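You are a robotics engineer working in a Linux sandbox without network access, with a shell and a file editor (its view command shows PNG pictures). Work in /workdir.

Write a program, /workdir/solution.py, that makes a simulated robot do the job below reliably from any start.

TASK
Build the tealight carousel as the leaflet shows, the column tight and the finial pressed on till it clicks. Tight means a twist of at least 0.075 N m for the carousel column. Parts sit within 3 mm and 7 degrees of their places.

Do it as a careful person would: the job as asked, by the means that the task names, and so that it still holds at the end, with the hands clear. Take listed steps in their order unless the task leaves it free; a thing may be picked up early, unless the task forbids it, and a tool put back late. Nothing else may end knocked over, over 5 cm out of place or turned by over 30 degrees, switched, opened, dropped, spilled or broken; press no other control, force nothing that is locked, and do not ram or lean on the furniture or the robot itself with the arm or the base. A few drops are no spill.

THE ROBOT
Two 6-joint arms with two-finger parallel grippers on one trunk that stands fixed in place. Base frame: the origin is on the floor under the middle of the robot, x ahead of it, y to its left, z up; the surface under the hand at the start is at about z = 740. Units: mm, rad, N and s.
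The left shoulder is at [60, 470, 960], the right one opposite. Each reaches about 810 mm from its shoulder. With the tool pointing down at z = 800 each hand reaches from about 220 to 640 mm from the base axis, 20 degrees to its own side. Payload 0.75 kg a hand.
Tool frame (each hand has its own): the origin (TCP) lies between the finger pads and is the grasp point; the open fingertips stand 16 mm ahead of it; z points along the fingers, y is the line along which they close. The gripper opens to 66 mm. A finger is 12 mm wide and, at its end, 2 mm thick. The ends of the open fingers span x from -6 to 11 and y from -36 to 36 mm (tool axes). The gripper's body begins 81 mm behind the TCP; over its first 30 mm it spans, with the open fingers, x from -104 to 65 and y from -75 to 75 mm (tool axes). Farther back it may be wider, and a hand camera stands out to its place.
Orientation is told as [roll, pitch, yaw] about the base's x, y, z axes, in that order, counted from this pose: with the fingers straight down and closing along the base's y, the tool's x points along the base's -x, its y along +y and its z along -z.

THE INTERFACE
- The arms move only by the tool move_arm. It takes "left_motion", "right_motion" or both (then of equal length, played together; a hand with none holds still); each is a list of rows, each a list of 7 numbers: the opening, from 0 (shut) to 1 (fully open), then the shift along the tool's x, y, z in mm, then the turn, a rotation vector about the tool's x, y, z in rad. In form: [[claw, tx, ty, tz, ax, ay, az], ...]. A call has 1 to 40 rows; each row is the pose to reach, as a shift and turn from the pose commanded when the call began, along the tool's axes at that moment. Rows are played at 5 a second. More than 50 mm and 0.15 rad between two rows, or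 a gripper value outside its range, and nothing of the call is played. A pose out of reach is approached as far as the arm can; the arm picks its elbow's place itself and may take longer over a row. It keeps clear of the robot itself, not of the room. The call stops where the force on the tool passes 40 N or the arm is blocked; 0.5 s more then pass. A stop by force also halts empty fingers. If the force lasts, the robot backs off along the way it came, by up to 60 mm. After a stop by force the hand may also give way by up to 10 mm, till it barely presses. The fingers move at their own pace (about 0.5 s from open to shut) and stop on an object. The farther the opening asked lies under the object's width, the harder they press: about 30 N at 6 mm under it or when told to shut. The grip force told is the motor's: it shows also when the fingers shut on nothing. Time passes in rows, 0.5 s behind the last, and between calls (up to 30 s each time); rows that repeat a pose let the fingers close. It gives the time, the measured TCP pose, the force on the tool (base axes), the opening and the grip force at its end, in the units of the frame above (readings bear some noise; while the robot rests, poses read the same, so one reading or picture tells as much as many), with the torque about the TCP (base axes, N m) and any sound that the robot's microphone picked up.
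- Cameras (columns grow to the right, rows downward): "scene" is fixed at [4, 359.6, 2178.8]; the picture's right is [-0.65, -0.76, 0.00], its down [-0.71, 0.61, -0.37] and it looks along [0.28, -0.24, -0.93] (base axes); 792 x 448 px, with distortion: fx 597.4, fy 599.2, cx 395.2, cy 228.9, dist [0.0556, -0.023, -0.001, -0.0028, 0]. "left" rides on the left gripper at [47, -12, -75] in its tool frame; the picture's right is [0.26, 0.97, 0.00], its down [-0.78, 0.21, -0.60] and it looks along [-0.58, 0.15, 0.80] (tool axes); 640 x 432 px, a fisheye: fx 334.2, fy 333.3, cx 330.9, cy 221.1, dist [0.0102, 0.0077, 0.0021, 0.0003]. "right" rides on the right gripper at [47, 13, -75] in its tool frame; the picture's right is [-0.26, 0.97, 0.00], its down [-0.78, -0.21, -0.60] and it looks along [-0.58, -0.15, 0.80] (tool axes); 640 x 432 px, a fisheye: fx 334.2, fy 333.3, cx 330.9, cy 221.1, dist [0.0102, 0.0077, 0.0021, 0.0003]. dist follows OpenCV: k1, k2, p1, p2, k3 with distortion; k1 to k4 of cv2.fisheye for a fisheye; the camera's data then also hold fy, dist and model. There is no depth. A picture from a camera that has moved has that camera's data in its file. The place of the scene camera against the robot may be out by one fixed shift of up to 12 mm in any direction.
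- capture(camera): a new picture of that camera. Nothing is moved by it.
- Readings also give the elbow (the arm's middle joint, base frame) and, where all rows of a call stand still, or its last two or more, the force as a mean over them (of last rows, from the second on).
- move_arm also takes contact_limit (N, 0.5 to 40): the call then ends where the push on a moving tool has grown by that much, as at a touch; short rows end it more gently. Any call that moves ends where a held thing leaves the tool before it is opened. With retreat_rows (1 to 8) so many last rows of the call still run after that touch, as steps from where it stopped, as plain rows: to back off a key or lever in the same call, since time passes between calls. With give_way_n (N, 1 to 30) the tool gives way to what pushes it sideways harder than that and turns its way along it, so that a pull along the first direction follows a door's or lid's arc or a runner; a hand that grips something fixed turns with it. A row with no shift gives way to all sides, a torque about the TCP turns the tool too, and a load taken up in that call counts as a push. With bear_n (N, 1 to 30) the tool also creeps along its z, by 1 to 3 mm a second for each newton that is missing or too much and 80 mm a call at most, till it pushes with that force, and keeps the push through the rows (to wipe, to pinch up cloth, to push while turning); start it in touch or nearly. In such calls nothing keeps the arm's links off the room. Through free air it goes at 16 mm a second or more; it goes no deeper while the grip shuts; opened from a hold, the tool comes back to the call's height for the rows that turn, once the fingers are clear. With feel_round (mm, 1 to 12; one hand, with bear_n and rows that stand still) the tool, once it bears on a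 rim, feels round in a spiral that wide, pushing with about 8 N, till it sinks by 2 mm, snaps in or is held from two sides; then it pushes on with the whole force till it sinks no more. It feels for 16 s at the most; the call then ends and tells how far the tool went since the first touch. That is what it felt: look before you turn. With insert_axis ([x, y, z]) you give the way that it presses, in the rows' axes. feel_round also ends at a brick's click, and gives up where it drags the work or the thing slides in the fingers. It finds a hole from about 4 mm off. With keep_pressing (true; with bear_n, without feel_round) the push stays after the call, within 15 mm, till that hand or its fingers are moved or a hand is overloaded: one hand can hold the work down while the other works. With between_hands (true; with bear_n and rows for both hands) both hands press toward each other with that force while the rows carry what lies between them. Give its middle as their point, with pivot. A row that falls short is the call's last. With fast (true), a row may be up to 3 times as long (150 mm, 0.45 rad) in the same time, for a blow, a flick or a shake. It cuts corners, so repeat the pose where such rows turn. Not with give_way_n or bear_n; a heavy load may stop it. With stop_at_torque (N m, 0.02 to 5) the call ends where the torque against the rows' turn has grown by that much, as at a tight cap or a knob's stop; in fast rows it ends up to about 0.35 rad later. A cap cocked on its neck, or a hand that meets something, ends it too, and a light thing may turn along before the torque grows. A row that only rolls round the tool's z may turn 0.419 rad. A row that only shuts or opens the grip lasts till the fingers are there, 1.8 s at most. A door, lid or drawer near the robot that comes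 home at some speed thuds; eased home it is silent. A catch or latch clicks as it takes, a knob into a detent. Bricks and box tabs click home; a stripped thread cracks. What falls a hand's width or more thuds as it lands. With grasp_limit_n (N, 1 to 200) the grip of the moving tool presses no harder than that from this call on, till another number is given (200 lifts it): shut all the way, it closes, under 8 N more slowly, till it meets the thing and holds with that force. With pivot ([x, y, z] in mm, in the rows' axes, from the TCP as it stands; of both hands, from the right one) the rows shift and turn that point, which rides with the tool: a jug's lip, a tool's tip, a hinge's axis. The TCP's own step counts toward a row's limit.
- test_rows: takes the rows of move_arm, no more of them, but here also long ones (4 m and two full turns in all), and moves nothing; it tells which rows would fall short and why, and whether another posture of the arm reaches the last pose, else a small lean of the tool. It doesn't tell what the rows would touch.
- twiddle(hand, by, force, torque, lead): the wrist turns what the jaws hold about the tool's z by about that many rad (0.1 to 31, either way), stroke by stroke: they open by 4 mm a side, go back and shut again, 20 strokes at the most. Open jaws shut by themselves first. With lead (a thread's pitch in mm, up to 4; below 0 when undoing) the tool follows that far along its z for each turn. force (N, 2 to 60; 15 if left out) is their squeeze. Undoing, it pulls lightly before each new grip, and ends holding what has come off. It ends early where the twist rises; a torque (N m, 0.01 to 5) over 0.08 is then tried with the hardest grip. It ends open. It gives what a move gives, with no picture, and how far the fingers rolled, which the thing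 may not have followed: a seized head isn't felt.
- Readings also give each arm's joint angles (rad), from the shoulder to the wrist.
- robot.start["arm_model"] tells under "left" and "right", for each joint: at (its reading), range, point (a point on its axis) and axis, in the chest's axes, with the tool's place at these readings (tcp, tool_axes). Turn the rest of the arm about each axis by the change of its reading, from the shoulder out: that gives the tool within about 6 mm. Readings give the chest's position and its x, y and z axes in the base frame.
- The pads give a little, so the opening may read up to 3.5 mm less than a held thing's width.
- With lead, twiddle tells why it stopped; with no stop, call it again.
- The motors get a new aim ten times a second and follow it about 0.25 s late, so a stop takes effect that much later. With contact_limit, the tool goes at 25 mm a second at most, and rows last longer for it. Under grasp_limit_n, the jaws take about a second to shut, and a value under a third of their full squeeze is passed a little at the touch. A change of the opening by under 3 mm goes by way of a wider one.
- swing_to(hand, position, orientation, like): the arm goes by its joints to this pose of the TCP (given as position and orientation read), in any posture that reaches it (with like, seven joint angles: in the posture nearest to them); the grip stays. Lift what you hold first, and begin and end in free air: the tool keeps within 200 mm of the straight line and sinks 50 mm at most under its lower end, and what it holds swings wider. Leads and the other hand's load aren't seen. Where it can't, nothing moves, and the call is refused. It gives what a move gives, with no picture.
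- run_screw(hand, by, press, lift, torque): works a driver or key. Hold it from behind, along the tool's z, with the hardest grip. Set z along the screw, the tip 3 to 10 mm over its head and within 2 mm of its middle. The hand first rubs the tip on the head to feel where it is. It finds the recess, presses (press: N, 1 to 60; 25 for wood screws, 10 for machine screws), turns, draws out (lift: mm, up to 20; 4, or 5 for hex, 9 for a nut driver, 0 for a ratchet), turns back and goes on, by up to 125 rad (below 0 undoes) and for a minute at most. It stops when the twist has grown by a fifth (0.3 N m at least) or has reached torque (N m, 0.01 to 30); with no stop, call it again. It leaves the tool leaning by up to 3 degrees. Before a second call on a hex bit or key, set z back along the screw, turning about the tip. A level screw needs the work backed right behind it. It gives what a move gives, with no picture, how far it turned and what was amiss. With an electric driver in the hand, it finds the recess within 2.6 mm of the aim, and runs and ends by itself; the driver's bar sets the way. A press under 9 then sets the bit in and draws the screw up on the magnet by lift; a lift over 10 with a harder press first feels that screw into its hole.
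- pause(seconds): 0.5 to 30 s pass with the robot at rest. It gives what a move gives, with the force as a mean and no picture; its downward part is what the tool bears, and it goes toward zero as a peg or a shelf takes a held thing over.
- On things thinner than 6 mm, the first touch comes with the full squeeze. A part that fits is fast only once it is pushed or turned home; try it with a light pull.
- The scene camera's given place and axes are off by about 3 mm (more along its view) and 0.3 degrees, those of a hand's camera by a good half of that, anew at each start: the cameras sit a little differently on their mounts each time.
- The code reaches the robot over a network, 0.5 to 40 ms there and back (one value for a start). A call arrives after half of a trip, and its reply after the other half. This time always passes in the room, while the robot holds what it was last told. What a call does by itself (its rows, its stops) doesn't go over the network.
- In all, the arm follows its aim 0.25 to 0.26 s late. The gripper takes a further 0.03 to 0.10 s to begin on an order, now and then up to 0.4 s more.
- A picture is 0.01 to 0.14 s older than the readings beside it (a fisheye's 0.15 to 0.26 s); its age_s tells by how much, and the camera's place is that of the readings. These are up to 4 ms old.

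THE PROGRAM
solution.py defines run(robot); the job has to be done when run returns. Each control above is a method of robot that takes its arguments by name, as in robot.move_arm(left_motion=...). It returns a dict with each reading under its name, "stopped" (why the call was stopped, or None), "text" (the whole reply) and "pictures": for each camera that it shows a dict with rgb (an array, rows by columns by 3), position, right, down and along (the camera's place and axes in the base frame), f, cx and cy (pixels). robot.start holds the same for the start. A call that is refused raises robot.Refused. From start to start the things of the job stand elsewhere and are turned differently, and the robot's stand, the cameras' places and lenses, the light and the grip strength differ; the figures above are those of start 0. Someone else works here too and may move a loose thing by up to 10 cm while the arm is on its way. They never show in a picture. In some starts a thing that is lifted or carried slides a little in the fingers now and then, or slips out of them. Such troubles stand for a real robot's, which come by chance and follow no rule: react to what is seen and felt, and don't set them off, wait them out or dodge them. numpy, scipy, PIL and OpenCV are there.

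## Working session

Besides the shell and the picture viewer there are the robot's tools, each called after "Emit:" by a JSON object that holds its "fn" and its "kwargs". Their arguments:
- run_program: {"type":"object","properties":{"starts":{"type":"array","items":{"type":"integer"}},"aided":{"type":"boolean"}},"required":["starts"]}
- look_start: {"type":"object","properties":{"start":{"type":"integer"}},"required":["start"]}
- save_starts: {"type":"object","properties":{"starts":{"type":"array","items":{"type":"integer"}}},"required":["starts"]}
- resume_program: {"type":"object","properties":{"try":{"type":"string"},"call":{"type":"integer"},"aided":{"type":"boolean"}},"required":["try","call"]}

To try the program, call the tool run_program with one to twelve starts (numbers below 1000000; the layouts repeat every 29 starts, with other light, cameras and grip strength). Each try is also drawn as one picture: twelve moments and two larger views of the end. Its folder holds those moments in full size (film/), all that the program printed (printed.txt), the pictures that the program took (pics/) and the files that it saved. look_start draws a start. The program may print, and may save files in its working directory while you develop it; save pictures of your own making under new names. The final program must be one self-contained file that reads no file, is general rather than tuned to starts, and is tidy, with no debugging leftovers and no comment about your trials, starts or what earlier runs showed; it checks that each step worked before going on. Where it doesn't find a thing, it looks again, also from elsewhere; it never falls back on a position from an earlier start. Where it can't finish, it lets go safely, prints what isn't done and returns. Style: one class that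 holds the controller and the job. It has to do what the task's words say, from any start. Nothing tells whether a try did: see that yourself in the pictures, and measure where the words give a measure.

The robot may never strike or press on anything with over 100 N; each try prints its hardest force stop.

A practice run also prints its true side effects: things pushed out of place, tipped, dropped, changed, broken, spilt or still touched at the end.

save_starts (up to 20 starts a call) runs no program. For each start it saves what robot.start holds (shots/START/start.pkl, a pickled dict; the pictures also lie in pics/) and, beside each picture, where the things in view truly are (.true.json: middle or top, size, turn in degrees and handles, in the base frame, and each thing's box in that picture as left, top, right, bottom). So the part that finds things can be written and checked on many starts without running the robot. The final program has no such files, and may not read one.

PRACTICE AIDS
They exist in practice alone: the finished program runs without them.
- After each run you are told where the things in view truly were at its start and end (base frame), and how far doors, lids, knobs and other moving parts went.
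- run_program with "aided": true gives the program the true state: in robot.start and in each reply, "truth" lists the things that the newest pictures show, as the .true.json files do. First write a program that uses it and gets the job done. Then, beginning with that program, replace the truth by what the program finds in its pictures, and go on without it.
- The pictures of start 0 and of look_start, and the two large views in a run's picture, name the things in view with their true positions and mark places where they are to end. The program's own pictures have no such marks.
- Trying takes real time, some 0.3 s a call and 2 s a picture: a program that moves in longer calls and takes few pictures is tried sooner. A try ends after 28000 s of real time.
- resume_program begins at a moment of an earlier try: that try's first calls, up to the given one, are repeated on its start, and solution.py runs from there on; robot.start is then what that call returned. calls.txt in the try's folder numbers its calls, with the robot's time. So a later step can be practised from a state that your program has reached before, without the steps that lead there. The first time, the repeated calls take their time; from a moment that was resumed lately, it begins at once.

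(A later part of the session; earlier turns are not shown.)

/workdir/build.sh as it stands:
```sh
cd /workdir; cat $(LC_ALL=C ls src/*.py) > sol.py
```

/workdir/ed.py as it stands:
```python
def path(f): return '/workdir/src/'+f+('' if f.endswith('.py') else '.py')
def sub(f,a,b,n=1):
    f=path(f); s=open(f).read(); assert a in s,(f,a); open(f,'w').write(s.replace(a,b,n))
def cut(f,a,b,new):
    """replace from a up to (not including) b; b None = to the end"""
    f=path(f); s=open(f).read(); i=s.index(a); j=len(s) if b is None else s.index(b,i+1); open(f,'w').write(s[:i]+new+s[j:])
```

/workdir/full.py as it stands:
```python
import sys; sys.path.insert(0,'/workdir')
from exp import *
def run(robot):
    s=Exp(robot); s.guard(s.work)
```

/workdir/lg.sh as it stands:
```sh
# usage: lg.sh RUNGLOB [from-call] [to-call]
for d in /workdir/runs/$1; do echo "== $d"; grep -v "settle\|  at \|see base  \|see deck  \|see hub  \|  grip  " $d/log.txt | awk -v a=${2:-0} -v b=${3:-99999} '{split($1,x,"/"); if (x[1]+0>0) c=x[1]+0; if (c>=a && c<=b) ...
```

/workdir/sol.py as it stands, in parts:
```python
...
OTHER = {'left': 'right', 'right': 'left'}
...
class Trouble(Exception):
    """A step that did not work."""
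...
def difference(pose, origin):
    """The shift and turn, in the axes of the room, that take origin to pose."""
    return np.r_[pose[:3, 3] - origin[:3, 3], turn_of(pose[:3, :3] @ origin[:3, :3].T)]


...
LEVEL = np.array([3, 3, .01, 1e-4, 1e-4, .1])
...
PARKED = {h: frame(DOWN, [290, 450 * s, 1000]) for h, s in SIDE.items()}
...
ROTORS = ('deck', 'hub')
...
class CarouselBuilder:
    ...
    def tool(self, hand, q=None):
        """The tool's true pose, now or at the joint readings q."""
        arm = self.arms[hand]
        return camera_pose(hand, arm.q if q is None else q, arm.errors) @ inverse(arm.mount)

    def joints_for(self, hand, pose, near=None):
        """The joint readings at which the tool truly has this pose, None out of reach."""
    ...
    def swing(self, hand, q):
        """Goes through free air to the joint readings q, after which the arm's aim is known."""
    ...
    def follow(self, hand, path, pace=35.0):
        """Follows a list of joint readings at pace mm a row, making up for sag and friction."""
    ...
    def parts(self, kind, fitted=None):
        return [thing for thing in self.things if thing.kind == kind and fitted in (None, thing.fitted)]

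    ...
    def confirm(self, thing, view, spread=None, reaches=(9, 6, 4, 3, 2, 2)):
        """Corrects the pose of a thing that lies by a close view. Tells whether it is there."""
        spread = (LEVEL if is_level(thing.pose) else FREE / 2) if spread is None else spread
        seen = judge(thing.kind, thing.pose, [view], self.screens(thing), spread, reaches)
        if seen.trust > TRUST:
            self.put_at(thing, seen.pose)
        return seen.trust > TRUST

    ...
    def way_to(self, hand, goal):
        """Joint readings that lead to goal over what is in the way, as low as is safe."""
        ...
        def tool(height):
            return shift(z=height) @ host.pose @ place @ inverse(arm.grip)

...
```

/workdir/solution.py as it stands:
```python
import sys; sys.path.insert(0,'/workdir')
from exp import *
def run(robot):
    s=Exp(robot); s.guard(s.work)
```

```bash
cat /tmp/bash_jobs.1000/bc42cf525a00/stdout | sed 's/ | tu[^|]*|/ |/' | cut -c1-330
```

```text
0 mat [449.  13.] base [359.   6.] te8>g0r0f0p-0 | va R17@-87>* R4@-32 R6@-21 L7@-1 L8@-33 R29@-111>g-1r-117f0p-13 R17@-87>* R5@-32 L18@-87>* L7@-32 69s
1 mat [451.  -7.] base [349.  -6.] te8>g0r0f0p-0 de7>g0r0f0p-0 tu9>g0r0f0p-0 | va L17@-87>* L4@1 R4@-34 L5@-32 R7@-32 R20@-87>* R5@-32 L19@-87>* L7@-32 58s
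2 mat [502.  -5.] base [400.  -6.] te9>g0r0f0p-0 va19>* | te(8) | va L20@-87>* R4@0 R5@-30 L5@-32 R7@-32 L9@-1 L11@-32(8) 33s
3 mat [458. -90.] base [356. -18.] te8>g0r0f0p-0 te8>g0r0f0p-0 fi10>g0r0f0p-0 | va L25@-54>* L11@-41 R4@-32 R5@-4 L5@-32 L5@-33 R43@-27>g60r-32f0p11 R6@-32 38s
4 mat [490.   7.] base [388. -18.] te9>g0r0f0p-0 | va R4@5 L4@-0 R6@-32 R18@-32>g60r-32f0p11 R5@-32 L36@139>g-1r-117f21p-13 L18@-87>* L6@-32 L41@138>g-1r165f0p-0 L32@165>g-1r-117f0p-13 L21@-87>* L9@-32 113s
5 mat [502. -42.] base [406. -18.] te8>g0r0f0p-0 | va L9@-1 R20@-87>* R4@-11 R5@-32 R9@-2 L19@-87>* L7@-32 L24@-88>g60r-32f0p11 L10@-32(8) 46s
6 mat [458. -50.] base [374. -12.] | va L8@-1 L6@-31 R6@-31 R10@-39 L11@-22 R19@-88>* R6@-32 20s
7 mat [457.   4.] base [361.  -6.] te8>g0r0f0p-0 te8>g0r0f0p-0 | va L4@-0 R4@-32 L8@-1 R18@-33>g60r-32f0p11 R5@-32 L18@-87>* L5@-32 NONE([(array([ 394., -293.,  757.]), 114)]) 81s
8 mat [446.  -1.] base [398. -24.] | va L17@-86>* R17@-38>g30r-32f0p11 R4@-19 R4@-32 L5@-32 L7@-34 L22@-85>* L8@-32 L21@-29>g0r-32f0p11 L10@-32(9) 62s
9 mat [454.  10.] base [358.  -6.] va17>* | va R17@-86>* R4@-32 L5@-33 R6@-27 R7@-32 L17@-86>* L4@-32 L20@-87>* L7@-32 58s
10 mat [449. -55.] base [347. -30.] va18>* | va L8@-1 L6@-32 L8@-34 R8@-43 R17@-87>* R5@-32 L21@-87>* L8@-32 47s
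11 mat [506. -44.] base [404.  -6.] te9>g0r0f0p-0 te10>g0r0f0p-0 te9>g0r0f0p-0 | va R10@-47 L5@-28 R8@-29 L9@4 R19@-36>g60r-32f0p11 R6@-32 L41@-33>g60r-32f0p11 L9@-32 46s
12 mat [449.   6.] base [371.   6.] te8>g0r0f0p-0 | va L25@-88>* L7@-32 R8@-1 L4@-32 L5@-31 R9@-2 R20@-87>* R7@-32 36s
13 mat [459.   7.] base [357.  -6.] te8>g0r0f0p-0 | va R7@-31 L8@-33 R8@-33 L17@-51>g60r-32f0p11 L5@-32 R17@-86>* R5@-32 L19@-44>g60r-32f0p11 L7@-32 52s
14 mat [459. -97.] base [387. -18.] te8>g0r0f0p-0 de9>g0r0f0p-0 fi10>g0r0f0p-0 | va L19@-40>g30r-32f0p11 R5@-31 L6@-30 L9@-0 R17@-88>* R4@-32 L18@-32>g0r-32f0p11 L8@-32 R20@-105>* R6@-32 87s
15 mat [498.   2.] base [396.   0.] va17>g60r-32f0p11 | va R6@-1 L6@-32 L10@-34 L26@-30>g60r-32f0p11 L5@-32 R20@-34>g60r-32f0p11 R6@-32 L18@-86>* L6@-32 60s
Traceback (most recent call last):
  File "/workdir/t7.py", line 9, in <module>
    mat,things,L=pickle.load(open('v/stock%d.pkl'%k,'rb')); s=blank(mat); s.things=things; s.leaflet=L; s.setbacks=[]; b=s.parts('base')[0]; t0=time.time()
    ^^^^^^^^^^^^
ValueError: not enough values to unpack (expected 3, got 2)
```

```bash
cd /workdir; ls runs/*start16/survey.pkl runs/*start18/survey.pkl; (python t7.py 17 19 20 21 22 > v/p1.txt 2>&1 & python t7.py 23 24 25 26 27 28 > v/p2.txt 2>&1; wait); cat v/p1.txt v/p2.txt | sed 's/>g90r-43f7p4/>*/g; s/ | tu[^|]*|/ |/' | cut -c1-330; grep PICK runs/035_start36/log.txt | grep vane
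```

```text
runs/030_start16/survey.pkl
runs/030_start18/survey.pkl
17 mat [513. -17.] base [411. -12.] | te(8) | va L4@-2 R31@-70>* R5@-32 R6@-28 L7@-33 R10@-45 L21@-39>g0r-32f0p11 L10@-32(8) 49s
19 mat [463.  -4.] base [361.  -6.] te8>g0r0f0p-0 te8>g0r0f0p-0 | va R17@-31>g60r-32f0p11 R8@-2 R4@-32 L4@-32 R5@-30 L7@-34 L12@-1 34s
20 mat [503. -44.] base [401.  -6.] te9>g0r0f0p-0 | va L13@-33 R6@-35 R6@-19 L8@-34 L19@-38>g30r-32f0p11 L6@-32 R21@-87>* R8@-32 50s
21 mat [452.  -9.] base [356.  -6.] te9>g0r0f0p-0 | va L4@-6 R8@-2 L8@-2 R17@-87>* R4@-32 L17@-87>* L4@-32 R39@138>g-1r165f0p-0 R30@165>g-1r-117f0p-13 R19@-87>* R6@-32 90s
22 mat [450.  -7.] base [360.  -6.] te8>g0r0f0p-0 | va R17@-86>* L8@-2 L4@-30 R4@-32 R6@-40 L8@-1 R11@-39 26s
23 mat [455. -48.] base [353. -18.] te9>g0r0f0p-0 | va L4@0 R17@-86>* R16@-86>* R4@-32 R4@-32 L18@-39>g30r-32f0p11 L5@-32 L25@-92>* L8@-32 R20@-30>g60r-32f0p11 R6@-32 115s
24 mat [509.  -5.] base [407.  -6.] te9>g0r0f0p-0 | va L21@-86>* R9@-3 L5@-32 R5@5 L19@-86>* L6@-32 R19@-85>* R5@-32 L22@-28>g30r-32f0p11 L9@-32 76s
25 mat [462.   7.] base [378.   0.] te9>g0r0f0p-0 | va L18@-86>* R17@-86>* R5@-16 L5@-32 R5@-32 L7@-29 L21@-89>* L7@-32 R21@-33>g60r-32f0p11 R7@-32 69s
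26 mat [514. -56.] base [412.  -6.] te8>g0r0f0p-0 va15>* | va L5@-32 L8@-32 L15@-40 R19@-87>* R5@-32 R28@-87>g60r-32f0p11 R8@-32 R21@-87>* R8@-32 58s
27 mat [446.  11.] base [356.   6.] te8>g0r0f0p-0 te8>g0r0f0p-0 | va R18@-87>* R4@-32 L5@-39 L5@-38 R5@-27 R20@-87>* R6@-32 L18@-29>g30r-32f0p11 L6@-32 50s
28 mat [449. -88.] base [359.  -6.] | va L11@-39 R8@-1 R8@-1 R13@-27 L20@-85>* L5@-32 L23@-86>* L9@-32 34s
494/738s PICK vane left lean -12 w7 cost 3.6 open 21 [405. 225. 762.] roll 0 
523/782s PICK vane right lean -12 w7 cost 4.3 open 21 [ 512. -420.  753.] roll -32 
556/826s PICK vane right lean 0 w7 cost 7.6 open 21 [ 384. -300.  766.] roll -1 
586/862s PICK vane left lean 0 w7 cost 8.2 open 21 [358. 308. 766.] roll -2 
615/901s PICK vane left lean -180 w13 cost 19.4 open 27 [470. 408. 744.] roll -87 relay
639/955s PICK vane left lean -12 w7 cost 6.7 open 21 [517. 313. 761.] roll -31 
669/995s PICK vane right lean 168 w14 cost 20.2 open 23 [ 606. -334.  761.] roll -33 relay
695/1050s PICK vane right lean -12 w7 cost 7.2 open 21 [ 449. -327.  760.] roll -33 
```

```bash
cd /workdir; python t6.py '0*' 7 16 18 | sed 's/ L \[.*\])\]//' | cut -c1-250; (python t7.py 7 > v/p1.txt 2>&1 & python t7.py 16 18 > v/p2.txt 2>&1; wait); cat v/p1.txt v/p2.txt | sed 's/>g90r-43f7p4/>*/g; s/ | tu[^|]*|/ |/' | cut -c1-330; W=170 sh lg.sh 036_start37 30 90 | grep -v '!!'; W=170 sh lg.sh 036_start64 625 660;  W=200 sh lg.sh 036_start40 725 760
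```

```text
7 9  [] 15s
16 9 te50(e1 t0/0 a0.62 s0.40) fi52(e0 t0/0 a0.77 s0.36) ['tealight', 'deck', 'vane'] 17s
18 10 te59(e2 t0/0 a0.70 s0.50) de67(e3 t10/10 a0.74 s0.61) va60(e7 t88/88 a0.85 s0.73) va49(e1 t2/0 a0.66 s0.37) ['finial', 'vane'] 30s
7 mat [457.   4.] base [361.  -6.] te8>g0r0f0p-0 te8>g0r0f0p-0 | va L4@-0 R4@-32 L8@-1 R8@-1 R20@-33>g60r-32f0p11 R6@-32 L21@-87>* L7@-32 36s
16 mat [457.  -2.] base [361.  -6.] te9>g0r0f0p-0 te8>g0r0f0p-0 | va R18@-88>* L22@-87>g90r-43f14p4 R5@-36 L4@-32 R5@-32 R12@-39 30s
18 mat [452. -29.] base [356.  -6.] | va L8@-2 R5@-31 R17@-87>* R5@-32 L17@-87>* L4@-32 R19@-88>* R6@-32 52s
== /workdir/runs/036_start37
34/66s survey xxxxxxxxxxxxxx
34/66s MARK m0 ['base'] try 0
34/66s PICK vane right lean 12 w13 cost 16.7 open 27 [315.  72. 753.] roll -86 relay
36/92s   see vane  [ 0.1  0.1  0.   0.4 -1.8  0.1] t0.85 a0.95 s0.80 n152 [o0]
46/104s  lay down
57/131s  find vane 2 0.92 [ 501. -191.  761.] [ -31.   12. -123.] [o2]
57/131s PICK base left lean -24 w8 cost 2.4 open 22 [474.  -2. 748.] roll -0 
60/140s   see base NO [-2.  -0.2  0.   0.  -0.  -1.1] t0.12 a0.09 s0.18 n204 [o3]
67/160s  find base 2 0.90 [410.  28. 748.] [-0. -0. -2.] [o4]
67/160s TROUBLE Trouble('the base is no longer there')
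67/160s MARK m1 ['base'] try 1
67/160s PICK base left lean -12 w8 cost 1.5 open 22 [410.  28. 748.] roll -0 
84/189s MARK m2 ['tealight'] try 0
84/189s PICK tealight left lean 0 w38 cost 4.7 open 52 [472. 196. 748.] roll 0 
86/192s   see tealight  [ 0.1  0.1  0.  -0.  -0.   0.2] t0.80 a0.80 s0.87 n104 [o7]
== /workdir/runs/036_start64
626/915s   turned deck -120
626/915s   SEAT vane [ 0.2 -0.  -0.7  0.7  0.6 -0.4] t0.82 a0.88 s0.81 n133 [o143]
626/915s MARK m16 ['vane'] try 0
626/915s PICK vane left lean 12 w7 cost 11.5 open 21 [339. 285. 763.] roll -21 
630/926s   see vane NO [ 0.   0.2 -0.  -0.1 -0.   0. ] t0.00 a0.03 s0.00 n157 [o144]
634/934s  find vane 2 0.78 [373. 364. 753.] [167.  -1.  80.] [o145]
634/934s TROUBLE Trouble('the vane is no longer there')
634/934s MARK m17 ['vane'] try 1
634/934s PICK vane right lean 12 w13 cost 20.9 open 27 [ 531. -305.  752.] roll -86 relay
637/954s   see vane  [ 0.   0.1 -0.1  0.1 -0.4 -0.1] t0.77 a0.72 s0.87 n157 [o146]
646/965s  lay down
656/989s  find vane 2 0.84 [ 468. -247.  761.] [-33.  11.  30.] [o148]
656/989s MARK m18 ['vane'] try 2
656/989s PICK vane right lean -12 w7 cost 7.6 open 21 [ 468. -247.  761.] roll -33 
658/996s   see vane  [ 0.2  0.1  0.1  0.1  0.5 -0.3] t0.75 a0.78 s0.75 n178 [o149]
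== /workdir/runs/036_start40
733/1074s   pressed left 12.9 16.8(2.5;-6) 16.3(0.6;-6) 16.0(0.3;-3) 15.6(0.1;-0) 14.3(1.0;-2) 14.2(0.7;0) 13.6(1.6;3) 13.2(2.3;4) 13.1(2.3;7) 13.2(2.1;5) 13.1(1.3;5) 13.1(2.1;6) 12.6(2.9;3) 12.6(2.6;
738/1078s   see hub NO [0. 0. 0. 0. 0. 0.] t0.00 a0.00 s0.00 n0 [o166]
738/1078s   SIDE LOOK hub
743/1095s   turned deck -3
745/1107s TROUBLE Trouble('the arm was stopped on its way')
745/1107s  lay down
757/1135s  find vane 2 0.84 [577. 149. 761.] [-32.  11.  30.] [o170]
757/1135s MARK m18 ['vane'] try 1
757/1135s PICK vane left lean -24 w7 cost 9.5 open 21 [577. 149. 761.] roll -32 
759/1141s   see vane  [-0.2  0.1  0.1 -0.3 -0.  -0.4] t0.74 a0.72 s0.80 n197 [o171]
```

```bash
cd /workdir; awk '{split($1,x,"/"); if (x[1]+0>0) c=x[1]+0; if (c>=700 && c<=750) print}' runs/036_start40/log.txt | cut -c1-330; awk '$1>=716 && $1<=750' runs/036_start40/play.txt; sed -n '744,748p' runs/036_start40/calls.txt | cut -c1-400
```

```text
700/1034s    settle 2 -0.4 0.9 turn [ 0.4 -0.8  0.3] trim [0.5 0.2]
705/1039s    settle 5 -0.1 0.1 turn [ 0.1 -1.6  0.3] trim [-0.3 -1.9]
705/1039s   at [ 0.5  0.  -0.2 -0.1  1.6 -0.3]
708/1042s   grip  [-0.1  0.  -0.4  0.2  0.1 -0. ] t0.80 a0.86 s0.82 n92 w6.3 1 [o157]
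711/1051s   grip  [-0.7 -0.1  0.1  0.4 -3.8 -0.1] t0.77 a0.83 s0.77 n98 w6.3 1 [o158]
711/1051s   see base  [-0.1 -0.3 -0.  -0.   0.   2. ] t0.91 a0.97 s0.96 n68 [o159]
711/1051s   see hub NO [ 0. -0. -0. -0.  0.  0.] t0.27 a0.73 s0.15 n15 [o160]
715/1057s    settle 3 -1.4 1.1 turn [-0.3 -0.8  0.4] trim [ 0.7 -3.1]
716/1057s   grip  [-0.1 -0.1 -0.3 -0.1 -1.   0.3] t0.79 a0.87 s0.78 n99 w6.3 1 [o161]
716/1057s   see base  [-0.  -0.  -0.  -0.   0.   2.3] t0.88 a0.89 s0.97 n75 [o162]
716/1057s   see hub NO [ 0.  0. -0. -0.  0.  0.] t0.00 a0.02 s0.00 n5 [o163]
733/1074s   pressed left 12.9 16.8(2.5;-6) 16.3(0.6;-6) 16.0(0.3;-3) 15.6(0.1;-0) 14.3(1.0;-2) 14.2(0.7;0) 13.6(1.6;3) 13.2(2.3;4) 13.1(2.3;7) 13.2(2.1;5) 13.1(1.3;5) 13.1(2.1;6) 12.6(2.9;3) 12.6(2.6;7) 13.0(3.4;7) 12.8(1.6;7) 12.9(1.3;8)
737/1078s    settle 1 1.1 0.8 turn [ 0.2 -0.1  0.4] trim [ 0.9 -1.4]
738/1078s   grip  [-0.1 -0.1 -0.3 -0.1 -1.2  0.2] t0.81 a0.90 s0.78 n100 w6.3 1 [o164]
738/1078s   see base  [-0.1  0.1 -0.   0.  -0.   0. ] t0.80 a0.86 s0.81 n80 [o165]
738/1078s   see hub NO [0. 0. 0. 0. 0. 0.] t0.00 a0.00 s0.00 n0 [o166]
738/1078s   SIDE LOOK hub
743/1095s   see base  [-0.1  0.   0.   0.  -0.  -0.6] t0.90 a0.90 s0.93 n177 [o167]
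743/1095s   see deck  [-0.  -0.   0.  -0.   0.   0.1] t0.61 a0.92 s0.46 n53 [o168]
743/1095s   turned deck -3
743/1095s   see hub  [-0.  -0.  -0.   0.  -0.   0.1] t0.94 a0.97 s0.96 n150 [o169]
745/1107s TROUBLE Trouble('the arm was stopped on its way')
745/1107s  lay down
717 l 1 2 -0.9573 0.8182 0.8006 0.1490 1.2933 2.3627 -0.0007 -0.0183 -0.0121 0.0048 0.0077 -0.0116 433.1 -7.8 914.7 3.9 -6.0 1.2 6.3
718 l 1 2 -0.9574 0.8222 0.7933 0.1516 1.3118 2.3601 0.0001 -0.0180 -0.0035 0.0009 -0.0101 -0.0090 432.4 -5.5 914.2 -7.0 9.8 -1.8 6.3
719 l 1 2 -0.9571 0.8218 0.7950 0.1494 1.3098 2.3607 -0.0003 -0.0134 -0.0125 0.0027 -0.0035 -0.0086 432.2 -5.7 913.9 -6.2 10.0 -1.4 6.3
720 l 1 2 -0.9574 0.8217 0.7966 0.1495 1.3069 2.3602 0.0000 -0.0091 -0.0141 0.0018 -0.0022 -0.0077 432.1 -6.0 913.5 -5.9 6.1 -0.6 6.3
721 l 1 2 -0.9574 0.8290 0.7871 0.1480 1.3106 2.3609 0.0000 -0.0120 -0.0046 0.0042 -0.0076 -0.0090 432.4 -6.9 912.1 -1.5 2.6 1.0 6.3
722 l 1 2 -0.9572 0.8295 0.7863 0.1501 1.3129 2.3606 -0.0002 -0.0083 -0.0038 0.0020 -0.0024 -0.0078 432.7 -6.3 912.1 1.4 -1.7 3.7 6.3
723 l 1 2 -0.9575 0.8294 0.7891 0.1517 1.3059 2.3597 0.0001 -0.0040 -0.0067 -0.0006 0.0051 -0.0059 433.2 -6.9 911.5 2.9 -4.5 7.0 6.3
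724 l 1 2 -0.9575 0.8312 0.7875 0.1528 1.3041 2.3614 0.0001 -0.0015 -0.0050 -0.0007 0.0039 -0.0083 433.7 -7.4 911.1 5.1 -6.3 9.8 6.3
725 l 1 2 -0.9572 0.8311 0.7881 0.1527 1.3036 2.3616 -0.0002 0.0029 -0.0056 -0.0006 0.0055 -0.0086 433.8 -7.3 911.0 -4.1 4.9 7.1 6.3
726 l 1 2 -0.9575 0.8351 0.7798 0.1537 1.3118 2.3635 0.0001 -0.0011 0.0026 -0.0023 -0.0017 -0.0100 433.8 -7.1 911.1 -0.3 0.9 8.2 6.3
727 l 1 2 -0.9584 0.8346 0.7814 0.1568 1.3109 2.3617 0.0010 -0.0006 0.0011 -0.0010 0.0039 -0.0080 433.8 -7.0 911.0 1.7 -0.6 8.0 6.3
728 l 1 2 -0.9586 0.8329 0.7842 0.1575 1.3132 2.3622 0.0012 0.0011 -0.0017 -0.0028 0.0073 -0.0080 433.3 -6.2 911.0 -3.1 4.1 6.6 6.3
729 l 1 2 -0.9582 0.8378 0.7770 0.1568 1.3123 2.3651 0.0008 -0.0038 0.0055 -0.0061 -0.0003 -0.0118 434.2 -7.3 910.5 4.7 -6.6 11.0 6.3
730 l 1 2 -0.9583 0.8346 0.7834 0.1579 1.3071 2.3633 0.0009 0.0036 -0.0009 -0.0041 0.0107 -0.0096 434.2 -7.2 910.5 4.5 -6.5 10.9 6.3
731 l 1 2 -0.9575 0.8361 0.7782 0.1549 1.3165 2.3642 0.0001 0.0022 0.0043 -0.0074 0.0016 -0.0097 433.7 -6.4 910.9 -3.5 5.9 5.4 6.3
732 l 1 2 -0.9565 0.8358 0.7790 0.1531 1.3142 2.3665 -0.0009 0.0024 0.0034 -0.0018 -0.0031 -0.0125 434.0 -6.5 910.7 2.5 -3.3 9.8 6.3
733 l 1 2 -0.9567 0.8330 0.7842 0.1558 1.3143 2.3633 -0.0007 0.0052 -0.0017 0.0003 0.0065 -0.0076 433.8 -5.5 910.8 -4.7 5.8 6.8 6.3
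734 l 1 1 -0.9577 0.8362 0.7750 0.1570 1.3257 2.3609 0.0010 -0.0272 -0.0016 0.0004 -0.0122 0.0024 433.4 -5.3 911.6 -5.2 7.3 -2.1 6.3
735 l 1 4 -0.9570 0.8334 0.7505 0.1562 1.3529 2.3679 -0.0007 -0.0228 -0.0179 0.0009 0.0042 0.0001 433.6 -4.7 920.5 -2.0 2.9 -1.4 6.3
736 l 1 4 -0.9662 0.8010 0.8253 0.1807 1.2869 2.3337 -0.0020 -0.0243 -0.0146 0.0017 0.0035 0.0017 432.0 -5.2 918.0 1.6 -3.0 -1.0 6.3
737 l 1 2 -0.9663 0.8014 0.8256 0.1750 1.2823 2.3437 0.0001 -0.0101 -0.0112 0.0028 0.0006 -0.0067 431.5 -6.5 917.6 1.6 -1.8 1.4 6.3
740 l 1 35 -0.0722 -0.4094 2.1730 -0.0549 1.3717 -0.0193 0.0056 -0.0149 -0.0013 -0.0009 -0.0067 0.0015 291.2 448.6 1001.0 1.5 0.8 -0.7 6.3
742 r 1 35 1.0924 0.4722 1.3109 -0.4789 1.0043 -2.1315 -0.0006 -0.0226 -0.0092 -0.0032 -0.0053 -0.0022 390.4 -19.0 967.3 -1.4 -2.0 -1.7 65.5
745 l 0 36 -0.9418 0.6351 0.8531 0.1979 1.2849 2.3111 0.0000 -0.0225 -0.0110 0.0020 -0.0019 0.0000 443.0 10.3 1008.0 -4.6 10.7 1.8 6.3
747 l 1 18 -0.4823 0.7449 1.4310 -0.3471 0.4306 2.2598 -0.0010 -0.0236 -0.0120 -0.0011 -0.0087 -0.0016 574.4 162.4 798.6 -5.3 2.3 -0.6 6.3
748 l 1 7 -0.4823 0.7991 1.4170 -0.3880 0.3830 2.2999 -0.0011 -0.0250 0.0017 0.0029 -0.0108 -0.0016 577.9 160.1 776.4 3.3 -1.2 -0.1 6.3
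749 l 1 1 -0.4821 0.7988 1.4179 -0.3864 0.3850 2.3040 -0.0003 -0.0223 -0.0109 -0.0028 -0.0047 -0.0041 577.4 160.5 776.0 -3.3 1.9 -1.1 6.3
744 1104.1 s move_arm
745 1107.3 s move_arm
746 1108.1 s swing_to
747 1112.7 s move_arm
748 1114.6 s move_arm
```

```bash
cd /workdir; python - <<'E'
from ed import sub,cut
cut('d_plan','    def travel(','    # -----','''    def go_to(self, hand, pose):
        """Goes to a true pose over what is in the way."""
        goal = self.joints_for(hand, pose)
        if goal is None:
            raise Trouble('a place is out of reach')
        if not self.arms[hand].aim_known:
            self.swing(hand, self.arms[hand].q)
        if not self.follow(hand, self.way_to(hand, goal)):
            raise Trouble('the arm was stopped on its way')

    def park(self, hand):
        if np.linalg.norm(difference(PARKED[hand], self.tool(hand))[:3]) > 60:
            self.go_to(hand, PARKED[hand])

    def travel(self, hand, pose):
        """Takes a hand to a true pose, with the other one out of its way."""
        self.park(OTHER[hand])
        self.go_to(hand, pose)

''')
sub('cf_find','''                self.park(OTHER[hand])
''','')
sub('e_hand','''        self.park(OTHER[hand])
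        arm.claw = pick''','''        arm.claw = pick''')
sub('f_job','''        if shown > 25 and not self.confirm(base, view, LEVEL) and (shown > 60 or not self.parts('deck', True)):''','''        covered = self.parts('deck', True)
        if shown > 25 and not self.confirm(base, view, UNTURNED if covered else LEVEL) and (shown > 60 or not covered):''')
sub('b3x_colour','ON_AXIS =','UNTURNED = np.array([3, 3, .01, 1e-4, 1e-4, .002])\nON_AXIS =')
sub('f_job','''        built = [thing for thing in self.things if thing.fitted]
''','''        built, self.nudged_rotors = [thing for thing in self.things if thing.fitted], set(ROTORS)
''')
E
sh build.sh; cp sol.py solution.py; python -c "import sol"
```

```text
(no output)
```

Emit:
{"fn": "run_program", "kwargs": {"starts": [96]}}

```text
start 96: the program ran to its end; ended at 1230 s after 795 calls; force stops 0; side effects: none; picture: runs/037_start96/film.png
truly, at the start (base frame, mm): beeswax tealight middle [450.0, -136.0, 756.0], turned -152.0 degrees; beeswax tealight middle [495.0, 142.0, 756.0], turned -144.0 degrees; beeswax tealight middle [318.0, -314.0, 756.0], turned 145.0 degrees; beeswax tealight middle [304.0, -227.0, 756.0], turned -52.0 degrees; carousel base middle [484.0, 0.0, 764.0], turned -90.0 degrees; green deck middle [554.0, 245.0, 761.0], turned -90.0 degrees; wooden tulip middle [292.0, -151.0, 767.0], turned 145.0 degrees; wooden tulip middle [506.0, -279.0, 767.0], turned 118.0 degrees; wooden tulip middle [359.0, -143.0, 767.0], turned 73.0 degrees; vane hub middle [527.0, -219.0, 758.0], turned -172.0 degrees; card vane middle [378.0, 397.0, 751.0], turned 59.0 degrees; card vane middle [579.0, 338.0, 762.0], turned -135.0 degrees; card vane middle [444.0, 210.0,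 762.0], turned 164.0 degrees; card vane middle [438.0, -228.0, 762.0], turned 94.0 degrees; card vane middle [302.0, -59.0, 762.0], turned 79.0 degrees; card vane middle [492.0, -415.0, 751.0], turned -73.0 degrees
truly, at the end (base frame, mm): beeswax tealight middle [416.0, -44.0, 778.0], turned -133.0 degrees; beeswax tealight middle [324.0, 46.0, 778.0], turned -94.0 degrees; beeswax tealight middle [415.0, 47.0, 778.0], turned 52.0 degrees; beeswax tealight middle [325.0, -45.0, 778.0], turned -52.0 degrees; carousel base middle [370.0, 1.0, 764.0], turned -89.0 degrees; green deck middle [370.0, 0.0, 827.0], turned -176.0 degrees; wooden tulip middle [382.0, 24.0, 837.0], turned 117.0 degrees; wooden tulip middle [343.0, -1.0, 837.0], turned 86.0 degrees; wooden tulip middle [386.0, -22.0, 837.0], turned 68.0 degrees; vane hub middle [370.0, 1.0, 870.0], turned -130.0 degrees; card vane middle [311.0, 12.0, 881.0], turned 170.0 degrees; card vane middle [429.0, -9.0, 881.0], turned -10.0 degrees; card vane middle [350.0, 58.0, 881.0], turned 110.0 degrees; card vane middle [408.0, 47.0, 881.0], turned 50.0 degrees; card vane middle [390.0, -55.0, 881.0], turned -70.0 degrees; card vane middle [331.0, -45.0, 881.0], turned -130.0 degrees
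The carousel is built.
```

View /workdir/runs/037_start96/film.png

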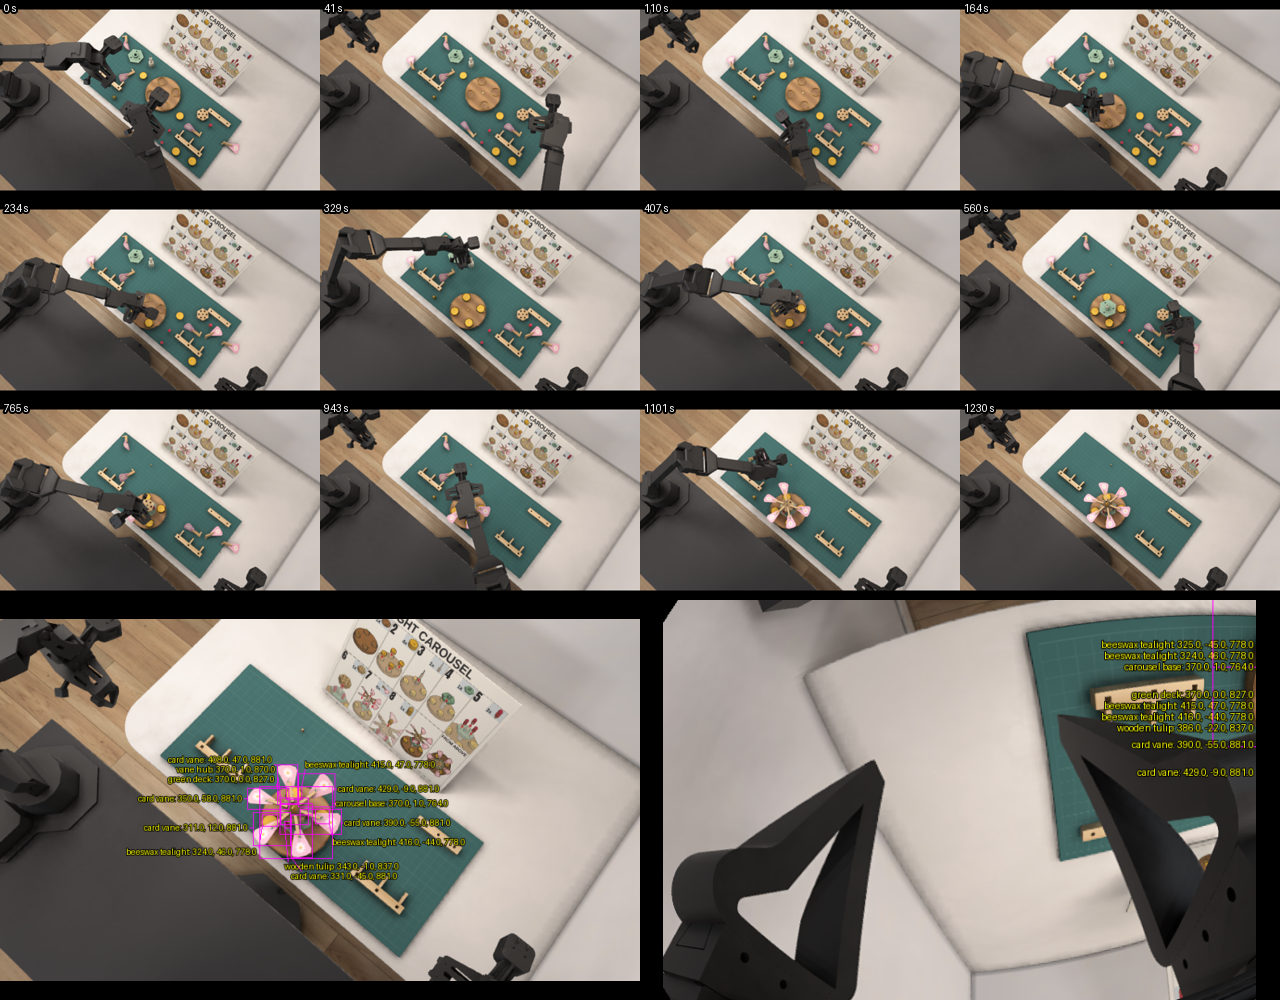

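```bash
cd /workdir; cp sol.py good_037.py; cp full.py solution.py
```

```text
(no output)
```

```bash
cd /workdir && ls && cat build.sh && cat full.py && wc -l src/*.py
```

```text
__pycache__
an1.py
an10.py
an11.py
an2.py
an3.py
an4.py
an5.py
an6.py
an7.py
an7b.py
an8.py
an9.py
build.sh
cal.pkl
dev.py
ed.py
exp.py
full.py
good_037.py
grid.py
kin.py
lb.py
lg.sh
mont.py
om.py
pics
plot.py
res.sh
runs
shots
shp.py
sol.py
solution.py
src
src_035
st.py
start0
t1.py
t10.py
t11.py
t12.py
t13.py
t14.py
t15.py
t16.py
t2.py
t3.py
t4.py
t5.py
t6.py
t6all.sh
t7.py
t7all.sh
t8.py
t9.py
v
vp.pkl
vw.py
cd /workdir; cat $(LC_ALL=C ls src/*.py) > sol.py
import sys; sys.path.insert(0,'/workdir')
from exp import *
def run(robot):
    s=Exp(robot); s.guard(s.work)
   329 src/a_head.py
   167 src/b1_shapes.py
    62 src/b2_parts.py
    30 src/b3_sight.py
   180 src/b3x_colour.py
   178 src/b4_reach.py
   258 src/c_ctrl.py
   289 src/cf_find.py
   324 src/d_plan.py
   185 src/e_hand.py
   244 src/f_job.py
  2246 total
```

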